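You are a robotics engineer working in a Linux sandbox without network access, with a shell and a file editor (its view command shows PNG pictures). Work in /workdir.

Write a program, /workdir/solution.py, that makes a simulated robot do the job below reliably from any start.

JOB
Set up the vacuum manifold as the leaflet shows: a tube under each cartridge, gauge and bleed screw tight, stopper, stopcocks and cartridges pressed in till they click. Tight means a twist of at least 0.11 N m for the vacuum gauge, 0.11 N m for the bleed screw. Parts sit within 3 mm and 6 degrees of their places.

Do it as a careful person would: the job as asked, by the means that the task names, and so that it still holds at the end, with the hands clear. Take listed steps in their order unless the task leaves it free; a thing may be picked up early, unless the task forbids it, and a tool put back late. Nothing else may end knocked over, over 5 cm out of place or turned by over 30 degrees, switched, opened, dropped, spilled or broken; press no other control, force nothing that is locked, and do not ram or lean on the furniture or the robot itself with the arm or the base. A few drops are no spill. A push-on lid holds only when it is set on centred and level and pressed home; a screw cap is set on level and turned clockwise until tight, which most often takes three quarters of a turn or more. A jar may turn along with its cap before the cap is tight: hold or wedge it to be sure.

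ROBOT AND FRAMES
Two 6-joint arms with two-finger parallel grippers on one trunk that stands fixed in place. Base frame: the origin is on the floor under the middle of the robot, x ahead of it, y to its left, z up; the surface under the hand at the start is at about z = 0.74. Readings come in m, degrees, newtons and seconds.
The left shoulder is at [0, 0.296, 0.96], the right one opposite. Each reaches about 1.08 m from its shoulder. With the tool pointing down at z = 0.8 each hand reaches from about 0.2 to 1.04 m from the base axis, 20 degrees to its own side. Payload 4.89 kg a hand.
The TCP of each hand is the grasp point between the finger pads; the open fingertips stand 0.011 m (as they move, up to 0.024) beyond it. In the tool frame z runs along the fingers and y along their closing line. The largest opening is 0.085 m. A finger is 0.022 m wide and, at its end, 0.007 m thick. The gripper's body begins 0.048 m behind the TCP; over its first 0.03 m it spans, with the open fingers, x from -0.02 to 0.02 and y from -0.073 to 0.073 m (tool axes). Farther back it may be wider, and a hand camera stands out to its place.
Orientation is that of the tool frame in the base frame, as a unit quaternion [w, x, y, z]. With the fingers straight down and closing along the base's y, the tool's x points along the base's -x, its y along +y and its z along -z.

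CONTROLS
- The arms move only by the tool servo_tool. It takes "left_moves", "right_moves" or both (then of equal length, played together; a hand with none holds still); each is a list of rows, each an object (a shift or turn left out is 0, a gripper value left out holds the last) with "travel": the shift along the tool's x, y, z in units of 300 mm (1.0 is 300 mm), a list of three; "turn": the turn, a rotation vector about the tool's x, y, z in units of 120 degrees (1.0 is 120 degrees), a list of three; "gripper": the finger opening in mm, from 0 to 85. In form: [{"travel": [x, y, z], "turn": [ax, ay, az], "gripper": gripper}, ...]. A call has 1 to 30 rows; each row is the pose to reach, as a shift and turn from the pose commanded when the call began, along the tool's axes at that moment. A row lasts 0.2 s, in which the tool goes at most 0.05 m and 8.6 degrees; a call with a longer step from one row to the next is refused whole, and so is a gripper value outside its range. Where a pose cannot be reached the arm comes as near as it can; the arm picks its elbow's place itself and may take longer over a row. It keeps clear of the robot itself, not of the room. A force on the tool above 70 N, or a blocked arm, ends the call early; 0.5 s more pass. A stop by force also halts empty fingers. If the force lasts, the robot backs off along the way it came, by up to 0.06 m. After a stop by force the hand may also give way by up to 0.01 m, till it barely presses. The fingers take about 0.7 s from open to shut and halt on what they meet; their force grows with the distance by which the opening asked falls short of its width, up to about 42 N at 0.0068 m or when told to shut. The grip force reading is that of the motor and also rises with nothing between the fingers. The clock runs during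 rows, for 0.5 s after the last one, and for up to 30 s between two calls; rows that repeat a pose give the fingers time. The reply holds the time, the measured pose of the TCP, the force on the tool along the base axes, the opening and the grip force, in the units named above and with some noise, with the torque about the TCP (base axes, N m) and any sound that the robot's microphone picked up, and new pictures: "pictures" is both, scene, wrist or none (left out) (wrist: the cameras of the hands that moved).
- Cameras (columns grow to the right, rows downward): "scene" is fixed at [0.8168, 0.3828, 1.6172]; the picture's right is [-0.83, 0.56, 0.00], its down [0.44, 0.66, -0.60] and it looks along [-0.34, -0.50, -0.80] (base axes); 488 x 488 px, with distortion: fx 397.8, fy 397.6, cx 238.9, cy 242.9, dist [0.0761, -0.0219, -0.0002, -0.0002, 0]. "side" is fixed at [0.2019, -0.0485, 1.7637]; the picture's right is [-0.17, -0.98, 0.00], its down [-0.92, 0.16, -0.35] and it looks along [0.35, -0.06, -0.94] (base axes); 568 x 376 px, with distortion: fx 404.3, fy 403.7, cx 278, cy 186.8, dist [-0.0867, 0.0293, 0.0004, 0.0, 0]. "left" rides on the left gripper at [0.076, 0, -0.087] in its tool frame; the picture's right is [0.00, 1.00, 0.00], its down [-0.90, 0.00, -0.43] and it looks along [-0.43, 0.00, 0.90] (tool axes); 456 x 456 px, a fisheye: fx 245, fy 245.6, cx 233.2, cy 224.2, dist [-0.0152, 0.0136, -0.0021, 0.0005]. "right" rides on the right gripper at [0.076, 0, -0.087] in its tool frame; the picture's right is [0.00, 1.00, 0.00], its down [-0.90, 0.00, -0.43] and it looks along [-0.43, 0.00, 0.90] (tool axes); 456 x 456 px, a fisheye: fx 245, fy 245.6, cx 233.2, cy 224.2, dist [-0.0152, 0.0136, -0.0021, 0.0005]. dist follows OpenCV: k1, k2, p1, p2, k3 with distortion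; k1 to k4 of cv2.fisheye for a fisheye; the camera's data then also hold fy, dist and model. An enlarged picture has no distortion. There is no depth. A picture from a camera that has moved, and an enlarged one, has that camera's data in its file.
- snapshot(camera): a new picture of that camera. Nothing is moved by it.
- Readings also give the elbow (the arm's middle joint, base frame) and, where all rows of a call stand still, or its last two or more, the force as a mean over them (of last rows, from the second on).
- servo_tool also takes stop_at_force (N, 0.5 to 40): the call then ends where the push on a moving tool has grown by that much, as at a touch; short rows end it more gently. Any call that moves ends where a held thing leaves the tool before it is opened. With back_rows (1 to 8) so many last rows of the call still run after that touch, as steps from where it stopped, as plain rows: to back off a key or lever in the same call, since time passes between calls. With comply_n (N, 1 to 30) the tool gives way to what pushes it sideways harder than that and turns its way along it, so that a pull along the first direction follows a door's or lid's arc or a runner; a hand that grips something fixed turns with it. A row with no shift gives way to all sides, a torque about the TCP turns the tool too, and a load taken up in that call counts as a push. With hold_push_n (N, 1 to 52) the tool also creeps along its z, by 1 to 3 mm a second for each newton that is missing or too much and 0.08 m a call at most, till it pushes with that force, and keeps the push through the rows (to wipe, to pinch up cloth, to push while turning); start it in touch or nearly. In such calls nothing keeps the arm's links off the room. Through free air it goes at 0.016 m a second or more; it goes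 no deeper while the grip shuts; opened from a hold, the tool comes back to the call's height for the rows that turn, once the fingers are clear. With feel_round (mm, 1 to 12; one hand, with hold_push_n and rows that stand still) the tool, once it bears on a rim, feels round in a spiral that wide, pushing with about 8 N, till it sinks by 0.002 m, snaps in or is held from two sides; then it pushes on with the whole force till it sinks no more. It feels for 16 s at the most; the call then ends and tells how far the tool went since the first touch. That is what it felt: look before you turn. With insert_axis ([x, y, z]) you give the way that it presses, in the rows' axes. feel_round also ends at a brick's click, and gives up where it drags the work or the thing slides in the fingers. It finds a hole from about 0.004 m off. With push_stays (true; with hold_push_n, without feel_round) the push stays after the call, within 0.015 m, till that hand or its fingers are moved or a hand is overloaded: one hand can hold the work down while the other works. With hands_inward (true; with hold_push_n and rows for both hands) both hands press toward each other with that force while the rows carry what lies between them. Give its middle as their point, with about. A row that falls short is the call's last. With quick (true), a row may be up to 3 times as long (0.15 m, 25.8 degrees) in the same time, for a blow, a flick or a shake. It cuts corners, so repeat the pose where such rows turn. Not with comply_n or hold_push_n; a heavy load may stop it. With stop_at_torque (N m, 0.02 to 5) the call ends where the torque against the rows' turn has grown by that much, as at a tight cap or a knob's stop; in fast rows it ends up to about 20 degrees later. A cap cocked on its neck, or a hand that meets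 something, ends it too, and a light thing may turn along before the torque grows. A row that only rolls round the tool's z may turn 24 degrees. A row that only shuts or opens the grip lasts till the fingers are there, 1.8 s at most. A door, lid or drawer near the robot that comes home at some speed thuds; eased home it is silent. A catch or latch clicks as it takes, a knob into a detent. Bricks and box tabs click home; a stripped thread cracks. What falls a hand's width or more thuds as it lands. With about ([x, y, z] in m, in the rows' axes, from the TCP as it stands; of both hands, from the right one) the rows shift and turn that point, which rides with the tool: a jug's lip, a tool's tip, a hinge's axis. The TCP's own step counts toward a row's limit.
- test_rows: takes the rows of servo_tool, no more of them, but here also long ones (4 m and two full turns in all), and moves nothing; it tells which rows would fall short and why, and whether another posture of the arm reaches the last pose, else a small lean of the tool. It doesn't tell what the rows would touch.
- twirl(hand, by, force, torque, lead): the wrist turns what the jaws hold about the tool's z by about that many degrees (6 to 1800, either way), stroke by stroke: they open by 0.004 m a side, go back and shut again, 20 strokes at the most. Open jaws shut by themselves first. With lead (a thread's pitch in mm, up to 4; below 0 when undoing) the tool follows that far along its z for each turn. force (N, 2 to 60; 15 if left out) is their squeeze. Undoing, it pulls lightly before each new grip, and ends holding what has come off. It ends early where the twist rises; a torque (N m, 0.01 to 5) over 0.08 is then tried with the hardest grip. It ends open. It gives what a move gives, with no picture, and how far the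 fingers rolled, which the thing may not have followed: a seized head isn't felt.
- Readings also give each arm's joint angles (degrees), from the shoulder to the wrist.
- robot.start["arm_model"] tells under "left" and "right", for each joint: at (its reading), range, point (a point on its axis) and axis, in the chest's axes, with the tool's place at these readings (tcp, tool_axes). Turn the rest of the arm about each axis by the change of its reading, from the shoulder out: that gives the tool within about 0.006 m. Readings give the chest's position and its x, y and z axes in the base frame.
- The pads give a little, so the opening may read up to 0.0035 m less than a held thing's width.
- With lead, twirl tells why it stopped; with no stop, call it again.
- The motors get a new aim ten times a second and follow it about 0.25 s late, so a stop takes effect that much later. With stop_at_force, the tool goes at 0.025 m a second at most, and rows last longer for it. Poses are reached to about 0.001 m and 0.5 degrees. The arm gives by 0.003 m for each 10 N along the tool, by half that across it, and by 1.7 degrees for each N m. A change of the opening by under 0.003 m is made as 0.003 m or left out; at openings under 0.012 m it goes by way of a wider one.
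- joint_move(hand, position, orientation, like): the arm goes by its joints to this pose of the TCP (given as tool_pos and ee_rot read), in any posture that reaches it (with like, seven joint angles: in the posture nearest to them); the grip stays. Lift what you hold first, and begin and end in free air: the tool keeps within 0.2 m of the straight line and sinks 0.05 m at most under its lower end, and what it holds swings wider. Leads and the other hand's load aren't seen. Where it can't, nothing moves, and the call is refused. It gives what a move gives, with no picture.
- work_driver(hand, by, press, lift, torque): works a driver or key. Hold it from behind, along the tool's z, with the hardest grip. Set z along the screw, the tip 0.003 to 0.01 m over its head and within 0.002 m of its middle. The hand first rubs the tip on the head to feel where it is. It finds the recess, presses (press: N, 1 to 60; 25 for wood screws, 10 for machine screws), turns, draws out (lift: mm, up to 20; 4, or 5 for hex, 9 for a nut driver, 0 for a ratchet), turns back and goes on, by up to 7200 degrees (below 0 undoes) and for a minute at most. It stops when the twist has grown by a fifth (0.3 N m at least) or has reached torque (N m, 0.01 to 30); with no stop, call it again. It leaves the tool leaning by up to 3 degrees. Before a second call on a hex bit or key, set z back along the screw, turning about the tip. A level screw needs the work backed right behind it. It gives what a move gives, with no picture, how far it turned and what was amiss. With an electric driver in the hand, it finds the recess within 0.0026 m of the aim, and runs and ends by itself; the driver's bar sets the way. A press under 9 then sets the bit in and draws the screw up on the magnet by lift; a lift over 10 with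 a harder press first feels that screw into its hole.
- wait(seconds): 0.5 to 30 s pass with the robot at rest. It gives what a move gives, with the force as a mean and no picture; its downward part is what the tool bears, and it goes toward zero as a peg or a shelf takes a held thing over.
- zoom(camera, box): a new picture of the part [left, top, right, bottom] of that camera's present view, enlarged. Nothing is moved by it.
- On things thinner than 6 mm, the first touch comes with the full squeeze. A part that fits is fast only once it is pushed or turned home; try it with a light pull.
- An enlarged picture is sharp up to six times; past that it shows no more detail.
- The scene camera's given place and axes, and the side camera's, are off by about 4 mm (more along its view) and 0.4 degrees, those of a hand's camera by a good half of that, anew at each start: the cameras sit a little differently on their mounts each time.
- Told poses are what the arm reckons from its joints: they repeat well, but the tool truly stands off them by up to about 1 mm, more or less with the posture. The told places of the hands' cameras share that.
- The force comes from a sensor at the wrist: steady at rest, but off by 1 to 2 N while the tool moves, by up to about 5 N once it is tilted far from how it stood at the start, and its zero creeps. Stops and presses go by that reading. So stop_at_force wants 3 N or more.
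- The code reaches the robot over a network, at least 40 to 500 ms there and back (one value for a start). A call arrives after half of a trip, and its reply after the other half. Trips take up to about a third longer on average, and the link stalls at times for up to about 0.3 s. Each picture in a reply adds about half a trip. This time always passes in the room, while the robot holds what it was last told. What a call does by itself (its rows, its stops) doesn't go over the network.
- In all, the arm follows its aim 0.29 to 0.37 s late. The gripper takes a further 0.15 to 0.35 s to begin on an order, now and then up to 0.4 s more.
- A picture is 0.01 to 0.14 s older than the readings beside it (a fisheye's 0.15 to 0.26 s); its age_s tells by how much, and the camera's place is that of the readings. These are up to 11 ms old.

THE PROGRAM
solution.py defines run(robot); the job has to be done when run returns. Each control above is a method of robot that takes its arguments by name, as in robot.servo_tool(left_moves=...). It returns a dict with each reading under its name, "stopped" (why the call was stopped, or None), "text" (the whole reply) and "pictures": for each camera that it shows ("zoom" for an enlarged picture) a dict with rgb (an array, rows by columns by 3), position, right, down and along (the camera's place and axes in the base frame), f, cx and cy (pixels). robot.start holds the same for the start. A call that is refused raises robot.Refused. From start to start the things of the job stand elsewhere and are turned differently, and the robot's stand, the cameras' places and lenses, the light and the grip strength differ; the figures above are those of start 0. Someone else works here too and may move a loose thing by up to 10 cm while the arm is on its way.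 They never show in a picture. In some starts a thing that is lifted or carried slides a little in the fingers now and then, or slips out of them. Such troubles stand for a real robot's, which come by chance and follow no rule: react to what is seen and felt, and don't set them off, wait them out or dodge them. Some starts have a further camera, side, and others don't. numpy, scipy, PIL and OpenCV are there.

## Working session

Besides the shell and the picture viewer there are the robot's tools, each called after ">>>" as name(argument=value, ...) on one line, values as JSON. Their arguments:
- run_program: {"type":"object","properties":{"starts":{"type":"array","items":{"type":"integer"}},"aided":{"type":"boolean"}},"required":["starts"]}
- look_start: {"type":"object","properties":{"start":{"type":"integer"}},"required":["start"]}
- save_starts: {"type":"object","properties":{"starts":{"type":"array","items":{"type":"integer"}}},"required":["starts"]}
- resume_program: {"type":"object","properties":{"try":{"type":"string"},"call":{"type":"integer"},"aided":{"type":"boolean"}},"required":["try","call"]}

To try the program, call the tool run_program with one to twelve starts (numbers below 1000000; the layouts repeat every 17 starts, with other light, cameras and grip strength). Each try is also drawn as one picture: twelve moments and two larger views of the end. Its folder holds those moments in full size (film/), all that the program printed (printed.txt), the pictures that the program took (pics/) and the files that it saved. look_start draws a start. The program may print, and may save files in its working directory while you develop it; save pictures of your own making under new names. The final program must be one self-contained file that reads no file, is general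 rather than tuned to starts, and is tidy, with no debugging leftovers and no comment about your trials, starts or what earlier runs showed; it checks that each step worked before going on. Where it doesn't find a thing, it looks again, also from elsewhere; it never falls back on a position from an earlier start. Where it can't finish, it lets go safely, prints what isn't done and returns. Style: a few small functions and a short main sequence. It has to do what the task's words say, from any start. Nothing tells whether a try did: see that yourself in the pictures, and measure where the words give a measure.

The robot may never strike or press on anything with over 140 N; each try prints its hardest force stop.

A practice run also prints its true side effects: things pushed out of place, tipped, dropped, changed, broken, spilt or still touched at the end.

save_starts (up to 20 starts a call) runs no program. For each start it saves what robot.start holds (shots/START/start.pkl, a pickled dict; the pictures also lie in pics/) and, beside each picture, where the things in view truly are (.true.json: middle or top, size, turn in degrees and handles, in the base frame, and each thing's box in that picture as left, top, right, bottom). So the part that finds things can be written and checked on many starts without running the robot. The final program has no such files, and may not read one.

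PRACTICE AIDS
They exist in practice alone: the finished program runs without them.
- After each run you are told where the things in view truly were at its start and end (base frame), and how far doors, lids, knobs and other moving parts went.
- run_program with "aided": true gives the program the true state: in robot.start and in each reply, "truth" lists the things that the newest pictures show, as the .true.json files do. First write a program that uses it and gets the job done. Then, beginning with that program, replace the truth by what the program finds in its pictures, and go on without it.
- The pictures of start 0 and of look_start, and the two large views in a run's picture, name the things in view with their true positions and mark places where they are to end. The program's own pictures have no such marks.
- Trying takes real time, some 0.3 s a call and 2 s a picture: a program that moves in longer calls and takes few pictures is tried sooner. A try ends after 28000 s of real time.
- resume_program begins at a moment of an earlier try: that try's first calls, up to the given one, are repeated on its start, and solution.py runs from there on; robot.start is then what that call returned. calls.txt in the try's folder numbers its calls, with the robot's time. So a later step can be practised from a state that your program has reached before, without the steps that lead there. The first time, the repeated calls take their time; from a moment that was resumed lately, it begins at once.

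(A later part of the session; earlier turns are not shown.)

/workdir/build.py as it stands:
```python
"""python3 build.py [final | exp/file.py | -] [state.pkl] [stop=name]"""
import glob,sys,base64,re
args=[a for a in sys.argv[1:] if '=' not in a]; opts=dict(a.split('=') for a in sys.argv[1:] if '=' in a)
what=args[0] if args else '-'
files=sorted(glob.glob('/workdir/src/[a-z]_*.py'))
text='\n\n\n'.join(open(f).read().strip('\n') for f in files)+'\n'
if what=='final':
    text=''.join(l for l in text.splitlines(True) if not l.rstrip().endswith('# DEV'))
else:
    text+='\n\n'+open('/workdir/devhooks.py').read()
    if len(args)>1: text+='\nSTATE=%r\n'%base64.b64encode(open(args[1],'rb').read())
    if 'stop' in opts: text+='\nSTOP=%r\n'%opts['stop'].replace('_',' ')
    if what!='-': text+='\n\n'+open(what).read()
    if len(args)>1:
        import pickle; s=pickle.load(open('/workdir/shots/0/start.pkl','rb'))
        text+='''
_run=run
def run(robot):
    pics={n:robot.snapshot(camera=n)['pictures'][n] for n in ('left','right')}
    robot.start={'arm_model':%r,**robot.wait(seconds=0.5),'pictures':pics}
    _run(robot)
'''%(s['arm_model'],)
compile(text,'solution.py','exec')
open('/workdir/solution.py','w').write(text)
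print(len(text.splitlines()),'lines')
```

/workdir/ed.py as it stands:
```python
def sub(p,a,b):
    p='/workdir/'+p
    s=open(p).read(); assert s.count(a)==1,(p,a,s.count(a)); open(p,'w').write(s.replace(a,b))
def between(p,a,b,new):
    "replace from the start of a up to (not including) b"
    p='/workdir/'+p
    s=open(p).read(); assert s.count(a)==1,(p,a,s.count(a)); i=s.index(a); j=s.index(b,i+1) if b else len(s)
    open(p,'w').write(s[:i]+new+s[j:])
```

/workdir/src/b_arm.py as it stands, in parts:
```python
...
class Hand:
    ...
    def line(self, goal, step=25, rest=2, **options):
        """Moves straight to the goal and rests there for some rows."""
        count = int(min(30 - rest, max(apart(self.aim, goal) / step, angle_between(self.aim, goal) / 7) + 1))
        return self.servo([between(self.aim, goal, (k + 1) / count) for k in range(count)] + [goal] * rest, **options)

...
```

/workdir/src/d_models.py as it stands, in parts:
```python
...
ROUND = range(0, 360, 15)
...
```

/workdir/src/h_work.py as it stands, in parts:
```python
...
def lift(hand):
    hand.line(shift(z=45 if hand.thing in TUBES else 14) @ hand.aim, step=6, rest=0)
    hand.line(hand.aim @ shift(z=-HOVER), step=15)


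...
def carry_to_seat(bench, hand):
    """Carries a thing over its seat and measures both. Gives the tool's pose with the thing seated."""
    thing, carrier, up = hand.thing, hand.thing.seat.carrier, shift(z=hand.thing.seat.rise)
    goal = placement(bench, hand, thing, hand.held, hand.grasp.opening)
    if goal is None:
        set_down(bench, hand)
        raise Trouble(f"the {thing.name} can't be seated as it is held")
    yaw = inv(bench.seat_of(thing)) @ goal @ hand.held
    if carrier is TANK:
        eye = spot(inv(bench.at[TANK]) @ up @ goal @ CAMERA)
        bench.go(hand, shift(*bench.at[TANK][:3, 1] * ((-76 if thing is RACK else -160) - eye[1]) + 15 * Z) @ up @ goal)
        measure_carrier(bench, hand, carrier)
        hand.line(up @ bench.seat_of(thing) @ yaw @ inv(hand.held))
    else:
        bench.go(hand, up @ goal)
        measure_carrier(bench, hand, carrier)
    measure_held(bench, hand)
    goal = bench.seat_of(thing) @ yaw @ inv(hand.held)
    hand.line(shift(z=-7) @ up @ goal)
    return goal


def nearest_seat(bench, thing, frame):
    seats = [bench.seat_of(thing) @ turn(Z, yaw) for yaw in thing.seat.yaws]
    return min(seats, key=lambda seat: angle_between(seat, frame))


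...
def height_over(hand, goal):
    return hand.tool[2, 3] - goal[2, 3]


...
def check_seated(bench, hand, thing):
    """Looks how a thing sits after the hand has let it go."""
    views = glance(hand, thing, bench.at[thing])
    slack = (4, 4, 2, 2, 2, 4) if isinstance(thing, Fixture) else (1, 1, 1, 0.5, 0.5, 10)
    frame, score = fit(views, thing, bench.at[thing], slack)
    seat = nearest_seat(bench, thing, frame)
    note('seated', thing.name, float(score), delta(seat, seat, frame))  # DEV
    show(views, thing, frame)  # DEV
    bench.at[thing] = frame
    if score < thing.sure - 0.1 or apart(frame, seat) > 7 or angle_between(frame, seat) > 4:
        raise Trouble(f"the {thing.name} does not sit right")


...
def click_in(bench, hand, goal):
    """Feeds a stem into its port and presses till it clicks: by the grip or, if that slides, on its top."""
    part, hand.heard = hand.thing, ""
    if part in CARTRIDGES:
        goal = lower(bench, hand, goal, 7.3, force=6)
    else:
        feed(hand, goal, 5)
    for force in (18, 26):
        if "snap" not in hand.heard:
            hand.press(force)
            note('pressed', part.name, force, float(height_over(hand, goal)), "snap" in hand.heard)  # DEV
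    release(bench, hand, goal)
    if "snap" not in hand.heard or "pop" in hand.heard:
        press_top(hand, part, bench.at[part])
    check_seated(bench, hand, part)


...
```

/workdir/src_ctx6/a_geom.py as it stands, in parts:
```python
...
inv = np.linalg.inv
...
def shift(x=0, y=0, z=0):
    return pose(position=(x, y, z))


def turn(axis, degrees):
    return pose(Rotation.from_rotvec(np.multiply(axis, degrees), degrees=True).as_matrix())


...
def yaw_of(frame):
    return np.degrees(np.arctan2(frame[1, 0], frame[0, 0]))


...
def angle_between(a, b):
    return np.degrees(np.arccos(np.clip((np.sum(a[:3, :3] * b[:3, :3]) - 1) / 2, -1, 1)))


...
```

```bash
cd /workdir; N=1 ./lg 027_start0 "" 70 150; grep -c pop runs/027_start0/log.txt
```

```text
## ===== red cartridge call 570 t 0.00
## plan red cartridge right seat w 15.50 room 36.77 (455.2 -365.8 769.4 -105.2 149.7)
## measure red cartridge 0.65 0.40 0.49 0.48 (439.9 -417.3 747.5 74.7 85.9) was (441.2 -417.1 742.1 74.9 75.3)
## plan red cartridge right seat w 15.50 room 28.42 (454.0 -360.1 769.6 -103.9 139.1)
## carrier lid 0.83 (616.8 -14.4 831.4 -92.0 0.0) d[0.3 0.7 1.1 | 0.0 0.0 -0.3]
## held red cartridge 0.55 d[0.0 -0.3 0.4 | 0.3 0.0 -0.1] gap 15.70
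## touch red cartridge 6.42
## pressed red cartridge 18 0.32 True
## seated red cartridge 0.70 d[-0.1 -0.1 0.9 | 0.1 -0.1 -0.0]
## ===== yellow cartridge call 591 t 1337.70
## plan yellow cartridge right pass w 15.50 room 17.56 (814.6 -115.7 767.8 -107.4 167.6)
## measure yellow cartridge 0.65 0.65 0.66 0.63 (804.4 -140.9 748.3 73.4 87.4) was (806.8 -140.5 747.4 73.3 87.4)
## plan yellow cartridge right pass w 15.50 room 18.81 (812.2 -116.1 768.7 -107.4 167.6)
## held yellow cartridge 0.54 d[0.0 0.3 -0.1 | 0.0 -0.0 -0.3] gap 15.70
## held yellow cartridge 0.53 d[0.0 -0.1 0.3 | -0.0 -0.0 0.2] gap 15.70
## offered yellow cartridge 0.63 d[-0.4 0.6 -1.8 | 0.2 0.5 0.0]
## carrier lid 0.84 (615.8 -13.6 829.9 -91.6 0.0) d[-0.8 -1.1 -1.5 | -0.0 0.0 0.4]
## held yellow cartridge 0.54 d[0.0 0.3 -0.3 | 0.5 0.1 -0.5] gap 15.10
## touch yellow cartridge 7.25
## pressed yellow cartridge 18 -0.15 True
## seated yellow cartridge 0.65 d[0.2 0.2 0.2 | -0.1 0.3 -0.0]
## ===== blue cartridge call 626 t 1404.80
## plan blue cartridge right pass w 15.50 room 2.51 (714.9 -206.5 766.9 138.4 177.7)
## measure blue cartridge 0.24 0.25 0.64 0.64 (708.4 -184.5 748.6 -40.8 87.3) was (702.7 -195.7 747.5 -41.6 87.7)
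## plan blue cartridge right pass w 15.50 room 2.98 (720.6 -195.0 768.1 139.2 177.3)
## held blue cartridge 0.55 d[-0.0 0.0 0.4 | -0.0 0.1 0.1] gap 15.70
## held blue cartridge 0.56 d[-0.0 -0.0 0.3 | 0.0 0.0 0.2] gap 15.10
## offered blue cartridge 0.65 d[0.3 0.6 -0.7 | 0.3 0.3 -0.0]
## carrier lid 0.78 (615.5 -13.0 829.7 -91.6 0.0) d[-0.6 -0.2 -0.2 | -0.0 0.0 -0.0]
## held blue cartridge 0.48 d[0.0 0.3 0.1 | -0.1 -0.0 0.1] gap 15.70
## touch blue cartridge 9.57
## touch blue cartridge 7.47
## touch blue cartridge 9.47
## touch blue cartridge 8.97
## touch blue cartridge 9.57
## touch blue cartridge 7.17
## pressed blue cartridge 18 -0.03 True
## seated blue cartridge 0.68 d[1.8 -1.5 0.5 | 0.2 0.3 -0.0]
## ===== purple cartridge call 674 t 1503.00
## plan purple cartridge right shift w 15.50 room 6.69 (580.2 -410.8 765.4 146.7 175.5)
## measure purple cartridge 0.59 0.54 0.59 0.57 (533.5 -380.5 747.5 -33.9 87.9) was (533.8 -380.4 743.8 -32.3 85.5)
## plan purple cartridge right shift w 15.50 room 7.44 (580.4 -411.7 766.9 146.4 177.9)
## plan purple cartridge right pass w 15.50 room 21.31 (407.8 -189.7 767.7 -168.6 180.0)
## measure purple cartridge 0.45 0.40 0.65 0.61 (389.6 -197.4 747.2 10.2 87.3) was (388.2 -193.6 750.5 -78.6 90.0)
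## plan purple cartridge right pass w 15.50 room 18.32 (405.4 -194.5 766.7 -169.8 177.3)
## held purple cartridge 0.60 d[0.0 -0.1 -0.4 | 0.0 -0.0 0.1] gap 15.10
## held purple cartridge 0.53 d[0.0 -0.1 -0.0 | 0.0 -0.0 0.2] gap 15.10
## offered purple cartridge 0.62 d[0.6 1.8 -1.5 | 0.2 0.3 -0.1]
## carrier lid 0.78 (617.0 -14.3 830.2 -91.6 0.0) d[1.2 1.5 0.4 | -0.0 0.0 -0.0]
## held purple cartridge 0.43 d[-0.0 -0.0 -0.4 | -0.2 -0.0 0.2] gap 15.10
## touch purple cartridge 5.74
## pressed purple cartridge 18 -0.66 True
## seated purple cartridge 0.66 d[0.1 -0.4 -0.0 | 0.3 -0.2 0.0]
## PRINT Not done: nothing
0
```

```bash
cd /workdir && python3 - <<'EOF'
from ed import *
H='src/h_work.py'
sub(H,'goal, 7.3, force=6','goal, 8.2, force=6')
sub(H,'''        if goal is None:
            lift(hand)
''','''        if goal is None:
            lift(hand)
        else:
            hand.line(shift(z=height_over(hand, goal)) @ goal)
''')
sub(H,'angle_between(frame, seat) > 4:','angle_between(frame, seat) > 3:')
sub(H,'''    return min(seats, key=lambda seat: angle_between(seat, frame))
''','''    seat = min(seats, key=lambda seat: angle_between(seat, frame))
    return seat @ turn(Z, yaw_of(inv(seat) @ frame)) if thing.seat.yaws is ROUND else seat
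''')
EOF
python3 build.py -
```

```text
1739 lines
```

>>> run_program(starts=[9,10,11,12,13,14,15,16,18,19,20,21])

```text
start 9: the program ran to its end; ended at 627 s after 330 calls; force stops 0; side effects: none; picture: runs/028_start9/film.png
truly, at the start (base frame, m): manifold tank middle [0.609, -0.047, 0.788], turned -91.0 degrees; collection rack middle [0.721, 0.026, 0.778], turned -88.0 degrees; manifold lid middle [0.406, -0.026, 0.755], turned -61.0 degrees; collection tube middle [0.478, 0.252, 0.781], turned -110.0 degrees; collection tube middle [0.514, 0.24, 0.781], turned -110.0 degrees; collection tube middle [0.55, 0.227, 0.781], turned -110.0 degrees; collection tube middle [0.585, 0.214, 0.781], turned -110.0 degrees; collection tube middle [0.621, 0.201, 0.781], turned -110.0 degrees; red stopcock middle [0.678, -0.489, 0.745], turned 115.0 degrees; red cartridge middle [0.674, -0.405, 0.754], turned -73.0 degrees; yellow stopcock middle [0.463, -0.27, 0.745], turned 137.0 degrees; yellow cartridge middle [0.394, -0.301, 0.749], turned -59.0 degrees; green stopcock middle [0.818, 0.045, 0.745], turned -159.0 degrees; green cartridge middle [0.496, -0.339, 0.749], turned -107.0 degrees; blue stopcock middle [0.586, -0.443, 0.745], turned 169.0 degrees; blue cartridge middle [0.751, -0.352, 0.749], turned -98.0 degrees
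truly, at the end (base frame, m): manifold tank middle [0.609, -0.047, 0.788], turned -91.0 degrees; collection rack middle [0.74, 0.055, 0.778], turned -92.0 degrees; manifold lid middle [0.406, -0.026, 0.755], turned -61.0 degrees; collection tube middle [0.478, 0.252, 0.781], turned -110.0 degrees; collection tube middle [0.514, 0.24, 0.781], turned -110.0 degrees; collection tube middle [0.55, 0.227, 0.781], turned -110.0 degrees; collection tube middle [0.585, 0.214, 0.781], turned -110.0 degrees; collection tube middle [0.621, 0.201, 0.781], turned -110.0 degrees; red stopcock middle [0.678, -0.489, 0.745], turned 115.0 degrees; red cartridge middle [0.674, -0.405, 0.754], turned -73.0 degrees; yellow stopcock middle [0.463, -0.27, 0.745], turned 137.0 degrees; yellow cartridge middle [0.394, -0.301, 0.749], turned -59.0 degrees; green stopcock middle [0.818, 0.045, 0.745], turned -159.0 degrees; green cartridge middle [0.496, -0.339, 0.749], turned -107.0 degrees; blue stopcock middle [0.586, -0.443, 0.745], turned 169.0 degrees; blue cartridge middle [0.751, -0.352, 0.749], turned -98.0 degrees
Stopped: the rack could not be put in
Not done: rack, tube 1, tube 2, tube 3, tube 4, tube 5, lid, gauge, bleed screw, stopper, red stopcock, yellow stopcock, green stopcock, blue stopcock, purple stopcock, red cartridge, yellow cartridge, green cartridge, blue cartridge, purple cartridge

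start 10: the program ran to its end; ended at 1569 s after 691 calls; force stops 0; side effects: none; picture: runs/028_start10/film.png
truly, at the start (base frame, m): manifold tank middle [0.715, -0.05, 0.788], turned -90.0 degrees; collection rack middle [0.83, -0.03, 0.778], turned -90.0 degrees; manifold lid middle [0.486, -0.12, 0.755], turned 3.0 degrees; collection tube middle [0.537, 0.165, 0.781], turned -89.0 degrees; collection tube middle [0.575, 0.165, 0.781], turned -89.0 degrees; collection tube middle [0.613, 0.166, 0.781], turned -89.0 degrees; collection tube middle [0.651, 0.166, 0.781], turned -89.0 degrees; collection tube middle [0.689, 0.167, 0.781], turned -89.0 degrees; red stopcock middle [0.825, -0.201, 0.745], turned 65.0 degrees; red cartridge middle [0.733, -0.404, 0.749], turned 2.0 degrees; yellow stopcock middle [0.507, -0.233, 0.745], turned 44.0 degrees; yellow cartridge middle [0.549, -0.29, 0.749], turned -12.0 degrees; green stopcock middle [0.857, -0.338, 0.745], turned 101.0 degrees; green cartridge middle [0.501, -0.365, 0.749], turned 109.0 degrees; blue stopcock middle [0.889, -0.096, 0.745], turned 92.0 degrees; blue cartridge middle [0.826, -0.416, 0.749], turned 177.0 degrees
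truly, at the end (base frame, m): manifold tank middle [0.715, -0.05, 0.788], turned -90.0 degrees; collection rack middle [0.716, -0.041, 0.787], turned 90.0 degrees; manifold lid middle [0.715, -0.04, 0.846], turned -90.0 degrees; collection tube middle [0.716, 0.028, 0.791], turned 0.0 degrees; collection tube middle [0.716, 0.001, 0.791], turned -90.0 degrees; collection tube middle [0.717, -0.027, 0.791], turned -90.0 degrees; collection tube middle [0.717, -0.055, 0.791], turned -90.0 degrees; collection tube middle [0.716, -0.084, 0.791], turned -90.0 degrees; red stopcock middle [0.712, 0.03, 0.87], turned -90.0 degrees; red cartridge middle [0.715, 0.03, 0.915], turned -30.0 degrees; yellow stopcock middle [0.712, 0.002, 0.87], turned -91.0 degrees; yellow cartridge middle [0.715, 0.002, 0.915], turned -104.0 degrees; green stopcock middle [0.711, -0.026, 0.87], turned -87.0 degrees; green cartridge middle [0.715, -0.026, 0.915], turned 167.0 degrees; blue stopcock middle [0.711, -0.054, 0.87], turned -90.0 degrees; blue cartridge middle [0.715, -0.054, 0.915], turned 166.0 degrees
Not done: nothing

start 11: the program ran to its end; ended at 2428 s after 992 calls; force stops 0; side effects: none; picture: runs/028_start11/film.png
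truly, at the start (base frame, m): manifold tank middle [0.671, -0.093, 0.788], turned -91.0 degrees; collection rack middle [0.813, -0.053, 0.778], turned -89.0 degrees; manifold lid middle [0.544, -0.07, 0.755], turned -90.0 degrees; collection tube middle [0.607, 0.16, 0.781], turned -72.0 degrees; collection tube middle [0.643, 0.171, 0.781], turned -72.0 degrees; collection tube middle [0.679, 0.183, 0.781], turned -72.0 degrees; collection tube middle [0.715, 0.195, 0.781], turned -72.0 degrees; collection tube middle [0.751, 0.206, 0.781], turned -72.0 degrees; red stopcock middle [0.79, -0.49, 0.745], turned -13.0 degrees; red cartridge middle [0.589, -0.497, 0.749], turned 137.0 degrees; yellow stopcock middle [0.754, -0.448, 0.745], turned -42.0 degrees; yellow cartridge middle [0.503, -0.273, 0.749], turned 79.0 degrees; green stopcock middle [0.547, -0.357, 0.745], turned 28.0 degrees; green cartridge middle [0.725, -0.506, 0.749], turned 133.0 degrees; blue stopcock middle [0.797, -0.418, 0.745], turned -165.0 degrees; blue cartridge middle [0.398, -0.295, 0.749], turned -57.0 degrees
truly, at the end (base frame, m): manifold tank middle [0.671, -0.091, 0.788], turned -91.0 degrees; collection rack middle [0.672, -0.082, 0.787], turned -91.0 degrees; manifold lid middle [0.671, -0.08, 0.846], turned -91.0 degrees; collection tube middle [0.674, -0.012, 0.791], turned 25.0 degrees; collection tube middle [0.673, -0.04, 0.791], turned -69.0 degrees; collection tube middle [0.673, -0.068, 0.791], turned -62.0 degrees; collection tube middle [0.672, -0.096, 0.791], turned -62.0 degrees; collection tube middle [0.671, -0.124, 0.791], turned -76.0 degrees; red stopcock middle [0.669, -0.01, 0.87], turned -91.0 degrees; red cartridge middle [0.673, -0.01, 0.915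], turned 107.0 degrees; yellow stopcock middle [0.669, -0.038, 0.87], turned -91.0 degrees; yellow cartridge middle [0.672, -0.038, 0.915], turned -121.0 degrees; green stopcock middle [0.668, -0.066, 0.87], turned -91.0 degrees; green cartridge middle [0.671, -0.066, 0.915], turned 152.0 degrees; blue stopcock middle [0.667, -0.094, 0.87], turned -91.0 degrees; blue cartridge middle [0.671, -0.094, 0.915], turned -89.0 degrees
Not done: bleed screw

start 12: the program ran to its end; ended at 1555 s after 663 calls; force stops 0; side effects: none; picture: runs/028_start12/film.png
truly, at the start (base frame, m): manifold tank middle [0.705, -0.054, 0.788], turned -88.0 degrees; collection rack middle [0.83, -0.03, 0.778], turned -90.0 degrees; manifold lid middle [0.595, -0.025, 0.755], turned -89.0 degrees; collection tube middle [0.693, 0.231, 0.781], turned -91.0 degrees; collection tube middle [0.731, 0.231, 0.781], turned -91.0 degrees; collection tube middle [0.769, 0.23, 0.781], turned -91.0 degrees; collection tube middle [0.807, 0.229, 0.781], turned -91.0 degrees; collection tube middle [0.845, 0.228, 0.781], turned -91.0 degrees; red stopcock middle [0.802, -0.473, 0.745], turned 104.0 degrees; red cartridge middle [0.776, -0.41, 0.749], turned -146.0 degrees; yellow stopcock middle [0.572, -0.287, 0.745], turned 7.0 degrees; yellow cartridge middle [0.52, -0.243, 0.749], turned -97.0 degrees; green stopcock middle [0.498, -0.362, 0.745], turned 58.0 degrees; green cartridge middle [0.957, -0.06, 0.749], turned -171.0 degrees; blue stopcock middle [0.499, 0.008, 0.745], turned 48.0 degrees; blue cartridge middle [0.814, -0.19, 0.749], turned 103.0 degrees
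truly, at the end (base frame, m): manifold tank middle [0.705, -0.055, 0.788], turned -88.0 degrees; collection rack middle [0.706, -0.046, 0.787], turned 91.0 degrees; manifold lid middle [0.705, -0.045, 0.846], turned -88.0 degrees; collection tube middle [0.704, 0.024, 0.791], turned 2.0 degrees; collection tube middle [0.705, -0.004, 0.791], turned -118.0 degrees; collection tube middle [0.705, -0.031, 0.791], turned -116.0 degrees; collection tube middle [0.706, -0.06, 0.791], turned -59.0 degrees; collection tube middle [0.707, -0.088, 0.791], turned -89.0 degrees; red stopcock middle [0.699, 0.024, 0.87], turned -87.0 degrees; red cartridge middle [0.703, 0.025, 0.915], turned 93.0 degrees; yellow stopcock middle [0.7, -0.003, 0.87], turned -88.0 degrees; yellow cartridge middle [0.703, -0.003, 0.915], turned -104.0 degrees; green stopcock middle [0.701, -0.031, 0.87], turned -88.0 degrees; green cartridge middle [0.704, -0.031, 0.915], turned 168.0 degrees; blue stopcock middle [0.702, -0.06, 0.87], turned -87.0 degrees; blue cartridge middle [0.705, -0.059, 0.915], turned 121.0 degrees
Not done: purple cartridge

start 13: the program ran to its end; ended at 2900 s after 1130 calls; force stops 0; side effects: none; picture: runs/028_start13/film.png
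truly, at the start (base frame, m): manifold tank middle [0.715, -0.05, 0.788], turned -90.0 degrees; collection rack middle [0.852, 0.006, 0.778], turned -92.0 degrees; manifold lid middle [0.486, 0.098, 0.755], turned 70.0 degrees; collection tube middle [0.692, 0.194, 0.781], turned -87.0 degrees; collection tube middle [0.73, 0.196, 0.781], turned -87.0 degrees; collection tube middle [0.768, 0.198, 0.781], turned -87.0 degrees; collection tube middle [0.806, 0.2, 0.781], turned -87.0 degrees; collection tube middle [0.844, 0.202, 0.781], turned -87.0 degrees; red stopcock middle [0.521, -0.227, 0.745], turned 148.0 degrees; red cartridge middle [0.831, -0.437, 0.749], turned 101.0 degrees; yellow stopcock middle [0.614, -0.101, 0.745], turned 52.0 degrees; yellow cartridge middle [0.818, -0.18, 0.749], turned 123.0 degrees; green stopcock middle [0.734, -0.427, 0.745], turned 157.0 degrees; green cartridge middle [0.612, -0.195, 0.749], turned 0.0 degrees; blue stopcock middle [0.577, -0.312, 0.745], turned -3.0 degrees; blue cartridge middle [0.509, -0.134, 0.749], turned -121.0 degrees
truly, at the end (base frame, m): manifold tank middle [0.716, -0.05, 0.788], turned -90.0 degrees; collection rack middle [0.716, -0.041, 0.787], turned -90.0 degrees; manifold lid middle [0.365, -0.31, 0.755], turned 3.0 degrees; collection tube middle [0.716, -0.083, 0.791], turned -90.0 degrees; collection tube middle [0.715, -0.055, 0.791], turned -90.0 degrees; collection tube middle [0.716, -0.027, 0.791], turned -90.0 degrees; collection tube middle [0.715, 0.001, 0.791], turned -90.0 degrees; collection tube middle [0.716, 0.029, 0.791], turned 0.0 degrees; red stopcock middle [0.521, -0.227, 0.745], turned 148.0 degrees; red cartridge middle [0.831, -0.437, 0.749], turned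 101.0 degrees; yellow stopcock middle [0.554, -0.022, 0.745], turned 113.0 degrees; yellow cartridge middle [0.818, -0.18, 0.749], turned 123.0 degrees; green stopcock middle [0.734, -0.427, 0.745], turned 157.0 degrees; green cartridge middle [0.614, -0.199, 0.749], turned -76.0 degrees; blue stopcock middle [0.577, -0.312, 0.745], turned -3.0 degrees; blue cartridge middle [0.509, -0.134, 0.749], turned -121.0 degrees
Stopped: the stopper could not be put in
Not done: bleed screw, stopper, red stopcock, yellow stopcock, green stopcock, blue stopcock, purple stopcock, red cartridge, yellow cartridge, green cartridge, blue cartridge, purple cartridge

start 14: the program ran to its end; ended at 3106 s after 1398 calls; force stops 0; side effects: none; picture: runs/028_start14/film.png
truly, at the start (base frame, m): manifold tank middle [0.726, -0.03, 0.788], turned -89.0 degrees; collection rack middle [0.827, 0.004, 0.778], turned -89.0 degrees; manifold lid middle [0.521, 0.037, 0.755], turned -66.0 degrees; collection tube middle [0.686, 0.247, 0.781], turned -103.0 degrees; collection tube middle [0.723, 0.238, 0.781], turned -103.0 degrees; collection tube middle [0.76, 0.229, 0.781], turned -103.0 degrees; collection tube middle [0.797, 0.221, 0.781], turned -103.0 degrees; collection tube middle [0.834, 0.212, 0.781], turned -103.0 degrees; red stopcock middle [0.494, -0.298, 0.745], turned 30.0 degrees; red cartridge middle [0.624, -0.174, 0.749], turned -121.0 degrees; yellow stopcock middle [0.668, -0.229, 0.745], turned -90.0 degrees; yellow cartridge middle [0.915, -0.012, 0.749], turned 108.0 degrees; green stopcock middle [0.691, -0.43, 0.745], turned 88.0 degrees; green cartridge middle [0.932, -0.116, 0.749], turned -102.0 degrees; blue stopcock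 middle [0.593, -0.176, 0.745], turned -9.0 degrees; blue cartridge middle [0.541, -0.373, 0.749], turned 81.0 degrees
truly, at the end (base frame, m): manifold tank middle [0.726, -0.03, 0.788], turned -89.0 degrees; collection rack middle [0.726, -0.021, 0.787], turned -89.0 degrees; manifold lid middle [0.727, -0.02, 0.846], turned -89.0 degrees; collection tube middle [0.727, -0.064, 0.791], turned -105.0 degrees; collection tube middle [0.726, -0.036, 0.791], turned -88.0 degrees; collection tube middle [0.726, -0.008, 0.791], turned -89.0 degrees; collection tube middle [0.725, 0.021, 0.791], turned -88.0 degrees; collection tube middle [0.725, 0.049, 0.791], turned -14.0 degrees; red stopcock middle [0.722, 0.05, 0.87], turned -88.0 degrees; red cartridge middle [0.725, 0.05, 0.915], turned 165.0 degrees; yellow stopcock middle [0.722, 0.022, 0.87], turned -88.0 degrees; yellow cartridge middle [0.726, 0.022, 0.915], turned 167.0 degrees; green stopcock middle [0.723, -0.006, 0.87], turned -88.0 degrees; green cartridge middle [0.727, -0.002, 0.923], turned -164.0 degrees; blue stopcock middle [0.723, -0.034, 0.87], turned -89.0 degrees; blue cartridge middle [0.727, -0.034, 0.915], turned 152.0 degrees
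Not done: green cartridge

start 15: the program ran to its end; ended at 4267 s after 1524 calls; force stops 0; side effects: none; picture: runs/028_start15/film.png
truly, at the start (base frame, m): manifold tank middle [0.818, -0.022, 0.788], turned -88.0 degrees; collection rack middle [0.926, -0.037, 0.778], turned -89.0 degrees; manifold lid middle [0.647, 0.144, 0.755], turned 104.0 degrees; collection tube middle [0.796, 0.222, 0.781], turned -97.0 degrees; collection tube middle [0.833, 0.217, 0.781], turned -97.0 degrees; collection tube middle [0.871, 0.213, 0.781], turned -97.0 degrees; collection tube middle [0.909, 0.208, 0.781], turned -97.0 degrees; collection tube middle [0.947, 0.204, 0.781], turned -97.0 degrees; red stopcock middle [0.704, -0.245, 0.745], turned 99.0 degrees; red cartridge middle [0.595, -0.255, 0.749], turned -158.0 degrees; yellow stopcock middle [0.665, -0.098, 0.745], turned 177.0 degrees; yellow cartridge middle [0.946, -0.295, 0.749], turned -94.0 degrees; green stopcock middle [0.996, 0.064, 0.745], turned 124.0 degrees; green cartridge middle [0.892, -0.394, 0.749], turned 177.0 degrees; blue stopcock middle [0.723, -0.15, 0.745], turned -71.0 degrees; blue cartridge middle [0.6, -0.104, 0.749], turned -25.0 degrees
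truly, at the end (base frame, m): manifold tank middle [0.818, -0.02, 0.788], turned -89.0 degrees; collection rack middle [0.817, -0.011, 0.787], turned -89.0 degrees; manifold lid middle [0.818, -0.01, 0.846], turned -89.0 degrees; collection tube middle [0.818, -0.053, 0.791], turned 1.0 degrees; collection tube middle [0.817, -0.025, 0.791], turned -64.0 degrees; collection tube middle [0.817, 0.003, 0.791], turned -90.0 degrees; collection tube middle [0.816, 0.031, 0.791], turned -89.0 degrees; collection tube middle [0.816, 0.059, 0.791], turned 20.0 degrees; red stopcock middle [0.814, 0.06, 0.87], turned -88.0 degrees; red cartridge middle [0.817, 0.06, 0.915], turned -94.0 degrees; yellow stopcock middle [0.814, 0.032, 0.87], turned -88.0 degrees; yellow cartridge middle [0.818, 0.032, 0.915], turned -98.0 degrees; green stopcock middle [0.815, 0.004, 0.87], turned -89.0 degrees; green cartridge middle [0.818, 0.004, 0.915], turned 95.0 degrees; blue stopcock middle [0.815, -0.024, 0.87], turned -89.0 degrees; blue cartridge middle [1.004, -0.135, 0.749], turned 95.0 degrees
Not done: stopper, blue cartridge

start 16: the program ran to its end; ended at 1180 s after 515 calls; force stops 0; side effects: none; picture: runs/028_start16/film.png
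truly, at the start (base frame, m): manifold tank middle [0.615, -0.05, 0.788], turned -90.0 degrees; collection rack middle [0.726, -0.018, 0.778], turned -87.0 degrees; manifold lid middle [0.411, -0.061, 0.755], turned 74.0 degrees; collection tube middle [0.589, 0.2, 0.781], turned -100.0 degrees; collection tube middle [0.626, 0.193, 0.781], turned -100.0 degrees; collection tube middle [0.664, 0.187, 0.781], turned -100.0 degrees; collection tube middle [0.701, 0.181, 0.781], turned -100.0 degrees; collection tube middle [0.739, 0.174, 0.781], turned -100.0 degrees; red stopcock middle [0.743, -0.201, 0.745], turned 163.0 degrees; red cartridge middle [0.609, -0.444, 0.749], turned 53.0 degrees; yellow stopcock middle [0.695, -0.196, 0.745], turned -149.0 degrees; yellow cartridge middle [0.446, -0.421, 0.749], turned -98.0 degrees; green stopcock middle [0.712, -0.257, 0.762], turned -90.0 degrees; green cartridge middle [0.462, -0.319, 0.749], turned -153.0 degrees; blue stopcock middle [0.523, -0.146, 0.745], turned 93.0 degrees; blue cartridge middle [0.755, -0.248, 0.749], turned 80.0 degrees
truly, at the end (base frame, m): manifold tank middle [0.613, -0.045, 0.788], turned -91.0 degrees; collection rack middle [0.614, -0.036, 0.787], turned -91.0 degrees; manifold lid middle [0.308, -0.271, 0.755], turned 3.0 degrees; collection tube middle [0.615, 0.034, 0.791], turned -16.0 degrees; collection tube middle [0.615, 0.006, 0.791], turned -61.0 degrees; collection tube middle [0.614, -0.022, 0.791], turned -91.0 degrees; collection tube middle [0.614, -0.05, 0.791], turned -91.0 degrees; collection tube middle [0.614, -0.078, 0.791], turned -106.0 degrees; red stopcock middle [0.743, -0.201, 0.745], turned 163.0 degrees; red cartridge middle [0.609, -0.444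, 0.749], turned 53.0 degrees; yellow stopcock middle [0.695, -0.196, 0.745], turned -149.0 degrees; yellow cartridge middle [0.324, -0.442, 0.749], turned -152.0 degrees; green stopcock middle [0.712, -0.257, 0.762], turned -90.0 degrees; green cartridge middle [0.462, -0.319, 0.749], turned -153.0 degrees; blue stopcock middle [0.523, -0.146, 0.745], turned 93.0 degrees; blue cartridge middle [0.755, -0.248, 0.749], turned 80.0 degrees
Stopped: the bleed screw could not be put in
Not done: bleed screw, stopper, red stopcock, yellow stopcock, green stopcock, blue stopcock, purple stopcock, red cartridge, yellow cartridge, green cartridge, blue cartridge, purple cartridge

start 18: the program ran to its end; ended at 1843 s after 704 calls; force stops 0; side effects: none; picture: runs/028_start18/film.png
truly, at the start (base frame, m): manifold tank middle [0.632, -0.031, 0.788], turned -90.0 degrees; collection rack middle [0.73, -0.03, 0.778], turned -90.0 degrees; manifold lid middle [0.4, 0.157, 0.755], turned 88.0 degrees; collection tube middle [0.596, 0.187, 0.781], turned -82.0 degrees; collection tube middle [0.634, 0.192, 0.781], turned -82.0 degrees; collection tube middle [0.671, 0.198, 0.781], turned -82.0 degrees; collection tube middle [0.709, 0.203, 0.781], turned -82.0 degrees; collection tube middle [0.746, 0.209, 0.781], turned -82.0 degrees; red stopcock middle [0.596, -0.412, 0.745], turned 96.0 degrees; red cartridge middle [0.509, -0.285, 0.754], turned -160.0 degrees; yellow stopcock middle [0.528, -0.053, 0.745], turned -143.0 degrees; yellow cartridge middle [0.471, -0.374, 0.749], turned 126.0 degrees; green stopcock middle [0.832, -0.059, 0.745], turned -81.0 degrees; green cartridge middle [0.753, -0.222, 0.749], turned -38.0 degrees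; blue stopcock middle [0.651, -0.404, 0.745], turned -142.0 degrees; blue cartridge middle [0.434, -0.098, 0.749], turned 38.0 degrees
truly, at the end (base frame, m): manifold tank middle [0.633, -0.032, 0.788], turned -90.0 degrees; collection rack middle [0.632, -0.022, 0.787], turned -90.0 degrees; manifold lid middle [0.633, -0.021, 0.846], turned -90.0 degrees; collection tube middle [0.632, 0.048, 0.791], turned 15.0 degrees; collection tube middle [0.632, 0.019, 0.791], turned -120.0 degrees; collection tube middle [0.632, -0.008, 0.791], turned -61.0 degrees; collection tube middle [0.632, -0.036, 0.791], turned -22.0 degrees; collection tube middle [0.632, -0.064, 0.791], turned 15.0 degrees; red stopcock middle [0.629, 0.049, 0.87], turned -90.0 degrees; red cartridge middle [0.633, 0.049, 0.915], turned -117.0 degrees; yellow stopcock middle [0.629, 0.021, 0.87], turned -89.0 degrees; yellow cartridge middle [0.633, 0.021, 0.915], turned 179.0 degrees; green stopcock middle [0.629, -0.007, 0.87], turned -91.0 degrees; green cartridge middle [0.633, -0.007, 0.915], turned -5.0 degrees; blue stopcock middle [0.629, -0.036, 0.87], turned -87.0 degrees; blue cartridge middle [0.434, -0.098, 0.749], turned 38.0 degrees
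Not done: blue cartridge

start 19: the program ran to its end; ended at 2268 s after 920 calls; force stops 0; side effects: none; picture: runs/028_start19/film.png
truly, at the start (base frame, m): manifold tank middle [0.665, -0.1, 0.788], turned -90.0 degrees; collection rack middle [0.769, -0.056, 0.778], turned -93.0 degrees; manifold lid middle [0.463, 0.053, 0.755], turned -73.0 degrees; collection tube middle [0.6, 0.178, 0.781], turned -90.0 degrees; collection tube middle [0.638, 0.178, 0.781], turned -90.0 degrees; collection tube middle [0.676, 0.178, 0.781], turned -90.0 degrees; collection tube middle [0.714, 0.178, 0.781], turned -90.0 degrees; collection tube middle [0.752, 0.178, 0.781], turned -90.0 degrees; red stopcock middle [0.888, -0.167, 0.745], turned -30.0 degrees; red cartridge middle [0.71, -0.483, 0.749], turned -9.0 degrees; yellow stopcock middle [0.388, -0.192, 0.745], turned -58.0 degrees; yellow cartridge middle [0.488, -0.225, 0.749], turned -57.0 degrees; green stopcock middle [0.781, -0.479, 0.745], turned -21.0 degrees; green cartridge middle [0.919, -0.077, 0.749], turned 22.0 degrees; blue stopcock middle [0.628, -0.544, 0.745], turned 152.0 degrees; blue cartridge middle [0.521, -0.36, 0.749], turned -161.0 degrees
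truly, at the end (base frame, m): manifold tank middle [0.665, -0.1, 0.788], turned -90.0 degrees; collection rack middle [0.665, -0.091, 0.787], turned -90.0 degrees; manifold lid middle [0.666, -0.09, 0.846], turned -90.0 degrees; collection tube middle [0.665, -0.021, 0.791], turned 0.0 degrees; collection tube middle [0.665, -0.049, 0.791], turned -119.0 degrees; collection tube middle [0.665, -0.077, 0.791], turned -61.0 degrees; collection tube middle [0.665, -0.105, 0.791], turned -63.0 degrees; collection tube middle [0.665, -0.133, 0.791], turned -90.0 degrees; red stopcock middle [0.662, -0.02, 0.87], turned -90.0 degrees; red cartridge middle [0.666, -0.02, 0.915], turned 65.0 degrees; yellow stopcock middle [0.662, -0.048, 0.87], turned -90.0 degrees; yellow cartridge middle [0.666, -0.048, 0.915], turned -161.0 degrees; green stopcock middle [0.662, -0.076, 0.87], turned -89.0 degrees; green cartridge middle [0.666, -0.076, 0.915], turned -29.0 degrees; blue stopcock middle [0.662, -0.104, 0.87], turned -89.0 degrees; blue cartridge middle [0.666, -0.104, 0.915], turned -106.0 degrees
Not done: nothing

start 20: the program ran to its end; ended at 3767 s after 1411 calls; force stops 1, the hardest at 70 N; side effects: none; picture: runs/028_start20/film.png
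truly, at the start (base frame, m): manifold tank middle [0.709, -0.042, 0.788], turned -88.0 degrees; collection rack middle [0.816, -0.02, 0.778], turned -88.0 degrees; manifold lid middle [0.593, -0.04, 0.755], turned -90.0 degrees; collection tube middle [0.655, 0.208, 0.781], turned -98.0 degrees; collection tube middle [0.692, 0.203, 0.781], turned -98.0 degrees; collection tube middle [0.73, 0.197, 0.781], turned -98.0 degrees; collection tube middle [0.768, 0.192, 0.781], turned -98.0 degrees; collection tube middle [0.805, 0.186, 0.781], turned -98.0 degrees; red stopcock middle [0.889, -0.085, 0.745], turned -26.0 degrees; red cartridge middle [0.564, -0.268, 0.749], turned -111.0 degrees; yellow stopcock middle [0.789, -0.418, 0.745], turned -42.0 degrees; yellow cartridge middle [0.81, -0.208, 0.749], turned 148.0 degrees; green stopcock middle [0.468, -0.253, 0.745], turned 108.0 degrees; green cartridge middle [0.858, -0.349, 0.749], turned 21.0 degrees; blue stopcock middle [0.856, -0.283, 0.745], turned -29.0 degrees; blue cartridge middle [0.517, -0.059, 0.749], turned -131.0 degrees
truly, at the end (base frame, m): manifold tank middle [0.71, -0.041, 0.788], turned -88.0 degrees; collection rack middle [0.71, -0.032, 0.787], turned -88.0 degrees; manifold lid middle [0.71, -0.031, 0.846], turned -88.0 degrees; collection tube middle [0.708, 0.038, 0.791], turned -13.0 degrees; collection tube middle [0.708, 0.01, 0.791], turned -88.0 degrees; collection tube middle [0.709, -0.018, 0.791], turned -88.0 degrees; collection tube middle [0.71, -0.046, 0.791], turned -88.0 degrees; collection tube middle [0.711, -0.074, 0.791], turned -106.0 degrees; red stopcock middle [0.704, 0.039, 0.87], turned -87.0 degrees; red cartridge middle [0.707, 0.039, 0.915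], turned -104.0 degrees; yellow stopcock middle [0.705, 0.011, 0.87], turned -87.0 degrees; yellow cartridge middle [0.708, 0.011, 0.915], turned 50.0 degrees; green stopcock middle [0.706, -0.017, 0.87], turned -87.0 degrees; green cartridge middle [0.899, -0.081, 0.749], turned 105.0 degrees; blue stopcock middle [0.865, -0.277, 0.745], turned -36.0 degrees; blue cartridge middle [0.71, -0.045, 0.888], turned -100.0 degrees
Not done: blue stopcock, green cartridge, blue cartridge

start 21: the program ran to its end; ended at 1817 s after 743 calls; force stops 0; side effects: none; picture: runs/028_start21/film.png
truly, at the start (base frame, m): manifold tank middle [0.594, -0.021, 0.788], turned -93.0 degrees; collection rack middle [0.735, 0.04, 0.778], turned -86.0 degrees; manifold lid middle [0.472, -0.021, 0.755], turned -89.0 degrees; collection tube middle [0.48, 0.25, 0.781], turned -114.0 degrees; collection tube middle [0.515, 0.235, 0.781], turned -114.0 degrees; collection tube middle [0.55, 0.219, 0.781], turned -114.0 degrees; collection tube middle [0.584, 0.203, 0.781], turned -114.0 degrees; collection tube middle [0.619, 0.188, 0.781], turned -114.0 degrees; red stopcock middle [0.666, -0.434, 0.745], turned -40.0 degrees; red cartridge middle [0.415, -0.422, 0.749], turned 107.0 degrees; yellow stopcock middle [0.375, -0.161, 0.745], turned 170.0 degrees; yellow cartridge middle [0.689, -0.201, 0.749], turned 130.0 degrees; green stopcock middle [0.718, -0.141, 0.745], turned -49.0 degrees; green cartridge middle [0.482, -0.251, 0.749], turned 86.0 degrees; blue stopcock middle [0.5, -0.315, 0.745], turned 95.0 degrees; blue cartridge middle [0.633, -0.229, 0.749], turned -176.0 degrees
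truly, at the end (base frame, m): manifold tank middle [0.594, -0.021, 0.788], turned -93.0 degrees; collection rack middle [0.595, -0.013, 0.787], turned -93.0 degrees; manifold lid middle [0.594, -0.012, 0.846], turned -93.0 degrees; collection tube middle [0.593, -0.055, 0.791], turned -109.0 degrees; collection tube middle [0.595, -0.027, 0.791], turned -122.0 degrees; collection tube middle [0.596, 0.001, 0.791], turned -123.0 degrees; collection tube middle [0.598, 0.029, 0.791], turned -122.0 degrees; collection tube middle [0.599, 0.057, 0.791], turned -18.0 degrees; red stopcock middle [0.594, 0.058, 0.87], turned -92.0 degrees; red cartridge middle [0.597, 0.058, 0.915], turned -166.0 degrees; yellow stopcock middle [0.593, 0.03, 0.87], turned -93.0 degrees; yellow cartridge middle [0.596, 0.03, 0.915], turned -93.0 degrees; green stopcock middle [0.591, 0.002, 0.87], turned -93.0 degrees; green cartridge middle [0.595, 0.002, 0.915], turned 176.0 degrees; blue stopcock middle [0.59, -0.026, 0.87], turned -92.0 degrees; blue cartridge middle [0.593, -0.026, 0.915], turned -170.0 degrees
Not done: nothing
```

```bash
cd /workdir; ./tr 028; grep -c pop runs/028*/log.txt | tr '\n' ' '
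```

```text
S9 (L9): rack: ~ caught on its way in@67 x9
S10 (L10): lid: ~ gone@159 | gauge: ~ gone@187, ~ is not tight@226 | bleed screw: ~ is not tight@260 | green stopcock: fingers did not close on ~@394
S11 (L11): rack: tank gone@43 | bleed screw: ~ slipped@231 x2 | red stopcock: no grasp reaches ~@440 x2 | yellow stopcock: fingers did not close on ~@543, ~ does not sit right@578 | blue stopcock: fingers did not close on ~@641 x2, ~ gone@664 | purple stopcock: ~ does not sit right@737 | red cartridge: ~ did not click@790 | yellow cartridge: ~ does not sit right@841 | purple cartridge: ~ slipped@963
S12 (L12): gauge: ~ is not tight@210 | bleed screw: ~ gone@227 x2, ~ is not tight@284 | purple cartridge: left arm has no free way@662 x12
S13 (L13): gauge: ~ is not tight@197 | bleed screw: ~ caught on its way in@232, ~ is not tight@244, lid was not found@313 x3, ~ gone@442 x6 | stopper: lid was not found@576 x9
S14 (L14): gauge: left arm has no free way@186 x3, ~ gone@201 | bleed screw: ~ is not tight@261 | stopper: fingers did not close on ~@284, ~ gone@292 | green cartridge: ~ did not click@651, ~ gone@655, ~ was not found@723 x10
S15 (L15): gauge: ~ is not tight@235 | bleed screw: ~ is not tight@272 | purple stopcock: ~ is not seen in other hand@634, ~ caught on its way in@657, ~ did not click@671, ~ gone@676 | blue cartridge: ~ did not click@844, ~ gone@848, ~ was not found@912 x10
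S16 (L16): rack: ~ gone@47, ~ does not sit right@87, ~ caught on its way in@127 | lid: ~ gone@253 | bleed screw: ~ slipped@315, fingers did not close on ~@339, ~ caught on its way in@372 x4, ~ is not tight@420, ~ slipped@432, ~ gone@436 x2, left arm has no free way@512
S18 (L1): tube 4: ~ slipped@139 | gauge: ~ is not tight@250 | bleed screw: ~ is not tight@286 | red stopcock: ~ is not seen in other hand@354 x3 | red cartridge: left arm has no free way@561 x3 | blue cartridge: left arm has no free way@666 x12
S19 (L2): gauge: ~ is not tight@218 | bleed screw: ~ is not tight@251 | stopper: ~ gone@268 x9 | red stopcock: fingers did not close on ~@534 | yellow stopcock: ~ gone@575 | red cartridge: ~ did not click@773
S20 (L3): gauge: ~ is not tight@196 | bleed screw: ~ is not tight@236 | stopper: ~ gone@253 | blue stopcock: ~ gone@422 x3, no grasp reaches ~@482 x9 | green cartridge: ~ gone@813 x2, no grasp reaches ~@864 x2, ~ gone@897, ~ did not click@943, ~ gone@947 x2, ~ was not found@1040 x4 | blue cartridge: ~ did not click@1262, ~ gone@1266 x2, right arm was stopped on its way@1293, ~ gone@1319, right arm was stopped on its way@1365, right arm fell short@1366 x5, left arm fell short@1373
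S21 (L4): gauge: fingers did not close on ~@204 x2, ~ gone@227 | bleed screw: ~ is not tight@289 | green stopcock: ~ gone@435
runs/028_start10/log.txt:0 runs/028_start11/log.txt:2 runs/028_start12/log.txt:0 runs/028_start13/log.txt:0 runs/028_start14/log.txt:0 runs/028_start15/log.txt:0 runs/028_start16/log.txt:0 runs/028_start18/log.txt:0 runs/028_start19/log.txt:0 runs/028_start20/log.txt:0 runs/028_start21/log.txt:0 runs/028_start9/log.txt:0 
```

```bash
cd /workdir && T=1 ./lg 028_start9 "## held rack" 42 150 | cut -c1-150
```

```text
## held rack 0.70 d[-2.3 -1.0 3.9 | -0.3 0.5 -0.4] gap 6.00
44 116.1s r n3 -> (601.8 -142.4 926.7 178.1 179.1) gap 6.0 F[ 0.9 -0.5 -1.8] T[-0.11 0.12 0. ] 
45 117.2s r n2 -> (601.4 -140.9 941.1 178.0 176.2) gap 6.0 F[ 0.4 -0.1 -2.5] T[-0.17 0.06 -0.01] 
46 123.9s r n30 -> (601.8 -141.2 926.7 177.6 176.2) gap 6.0 F[ 0.3 0. -1.7] T[-0.19 0.06 -0.01] 
47 125.2s r n3 -> (601.9 -137.0 926.1 177.7 176.2) gap 6.0 F[ 0.4 -0.6 -1.9] T[-0.1 0.07 0. ] 
48 127.9s r n16 saf=5 -> (601.4 -137.1 916.3 177.7 176.1) gap 6.0 F[ 0.3 -0.4 -1.5] T[-0.12 0.04 0.01] STOP 11 force |
## touch rack 4.95
49 130.2s r n8 -> (603.6 -140.5 914.7 177.8 179.0) gap 6.4 F[ 1.2 2.5 33.7] T[-0.49 0.41 -0.18] 
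50 131.3s r n15 saf=6 -> (603.8 -140.9 914.7 177.7 178.9) gap 6.0 F[1.7 0.9 1.3] T[-0.3 -0.23 -0.1 ] STOP 3 force |
## touch rack 81.20
51 133.2s r n6 -> (600.0 -144.7 918.3 178.4 179.7) gap 6.0 F[ 0.4 0. -2.3] T[-0.18 0.06 0.01] 
52 134.3s r n16 saf=6 -> (600.0 -144.6 915.5 178.3 179.7) gap 6.0 F[ 0.1 0.1 -1.4] T[-0.2 0.05 0. ] STOP 3 force |
## touch rack 82.00
53 136.2s r n6 -> (601.6 -140.0 919.8 177.7 179.0) gap 6.0 F[ 0.4 -0.4 -2.3] T[-0.14 0.05 0. ] 
54 137.5s r n16 saf=6 -> (601.8 -139.6 913.6 177.6 179.4) gap 6.0 F[ 0.8 0.6 -1.5] T[0.04 0.04 0. ] STOP 4 force |
## touch rack 80.10
55 139.4s r n6 -> (602.4 -142.4 917.7 177.7 179.1) gap 6.0 F[ 0. 0.1 -2.2] T[-0.2 0.02 0. ] 
56 140.6s r n16 saf=6 -> (603.8 -142.6 915.2 177.5 179.3) gap 6.0 F[ 0.7 0.2 -0.7] T[-0.08 -0.07 -0.12] STOP 3 force |
## touch rack 81.70
57 142.4s r n6 -> (599.2 -142.7 919.4 178.5 178.9) gap 6.0 F[ 0.5 0.1 -2. ] T[-0.19 0.07 0. ] 
58 143.7s r n16 saf=6 -> (599.8 -141.3 915.4 178.5 179.1) gap 6.0 F[ 0.6 -0.2 0.7] T[0.03 0.01 0.03] STOP 3 force |
## touch rack 81.90
59 145.5s r n6 -> (602.2 -145.0 919.7 178.1 179.0) gap 6.0 F[-0.3 0. -2.1] T[-0.18 -0.04 0. ] 
60 146.7s r n16 saf=6 -> (602.5 -144.8 915.5 178.1 179.0) gap 6.0 F[ 0.1 -0.1 -1.6] T[-0.05 0.04 0.01] STOP 3 force |
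## touch rack 82.00
61 148.6s r n6 -> (599.7 -140.1 919.1 177.5 179.4) gap 6.0 F[ 0.1 -0.5 -1.9] T[-0.11 0.02 0.01] 
62 149.9s r n16 saf=6 -> (599.8 -139.4 913.8 177.5 179.4) gap 6.0 F[ 0.6 0.3 -1.4] T[-0.02 0.1 -0.02] STOP 4 force |
## touch rack 80.30
63 151.8s r n6 -> (599.5 -144.5 917.4 177.9 178.8) gap 6.0 F[ 0.3 -0.1 -2.1] T[-0.18 0.05 -0.01] 
64 152.9s r n16 saf=6 -> (599.7 -144.6 915.7 177.9 178.9) gap 6.0 F[ 0.6 0.1 -1.1] T[-0.02 0.05 -0.05] STOP 3 force |
## touch rack 82.20
65 154.8s r n6 -> (603.3 -139.7 919.1 177.9 179.2) gap 6.0 F[-0.1 -0.6 -2.1] T[-0.11 -0.02 -0.01] 
66 156.1s r n16 saf=6 -> (603.7 -139.7 913.7 177.9 179.5) gap 6.0 F[ 0.5 0.9 -1.8] T[-0.03 0.02 0. ] STOP 3 force |
## touch rack 80.20
67 157.8s r n5 -> (603.6 -140.6 933.0 177.9 179.2) gap 6.0 F[ 0.3 0.2 -2.2] T[-0.21 0.04 -0.03] 
## TROUBLE the rack caught on its way in
68 159.1s r n3 -> (604.8 -142.6 948.5 177.5 179.2) gap 6.0 F[-0.2 -0.3 -2.4] T[-0.14 -0.03 -0.01] 
## carrier tank 0.54 (607.9 -41.7 742.1 -91.9 0.0) d[-0.8 0.4 -0.9 | 0.0 0.0 -0.0]
71 160.7s r n3 -> (601.3 -141.5 932.6 177.5 179.2) gap 6.0 F[ 0.1 -0.2 -1.9] T[-0.16 0.01 0. ] 
## held rack 0.66 d[0.6 -0.7 -1.5 | -0.2 0.2 -0.3] gap 6.00
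## slid 0 0.78 d[-0.3 -0.9 -1.5 | -0.2 3.6 -0.2]
74 162.4s r n3 -> (600.8 -140.5 923.8 177.5 175.8) gap 6.0 F[ 0.6 -0.6 -1.7] T[-0.08 0.08 0. ] 
```

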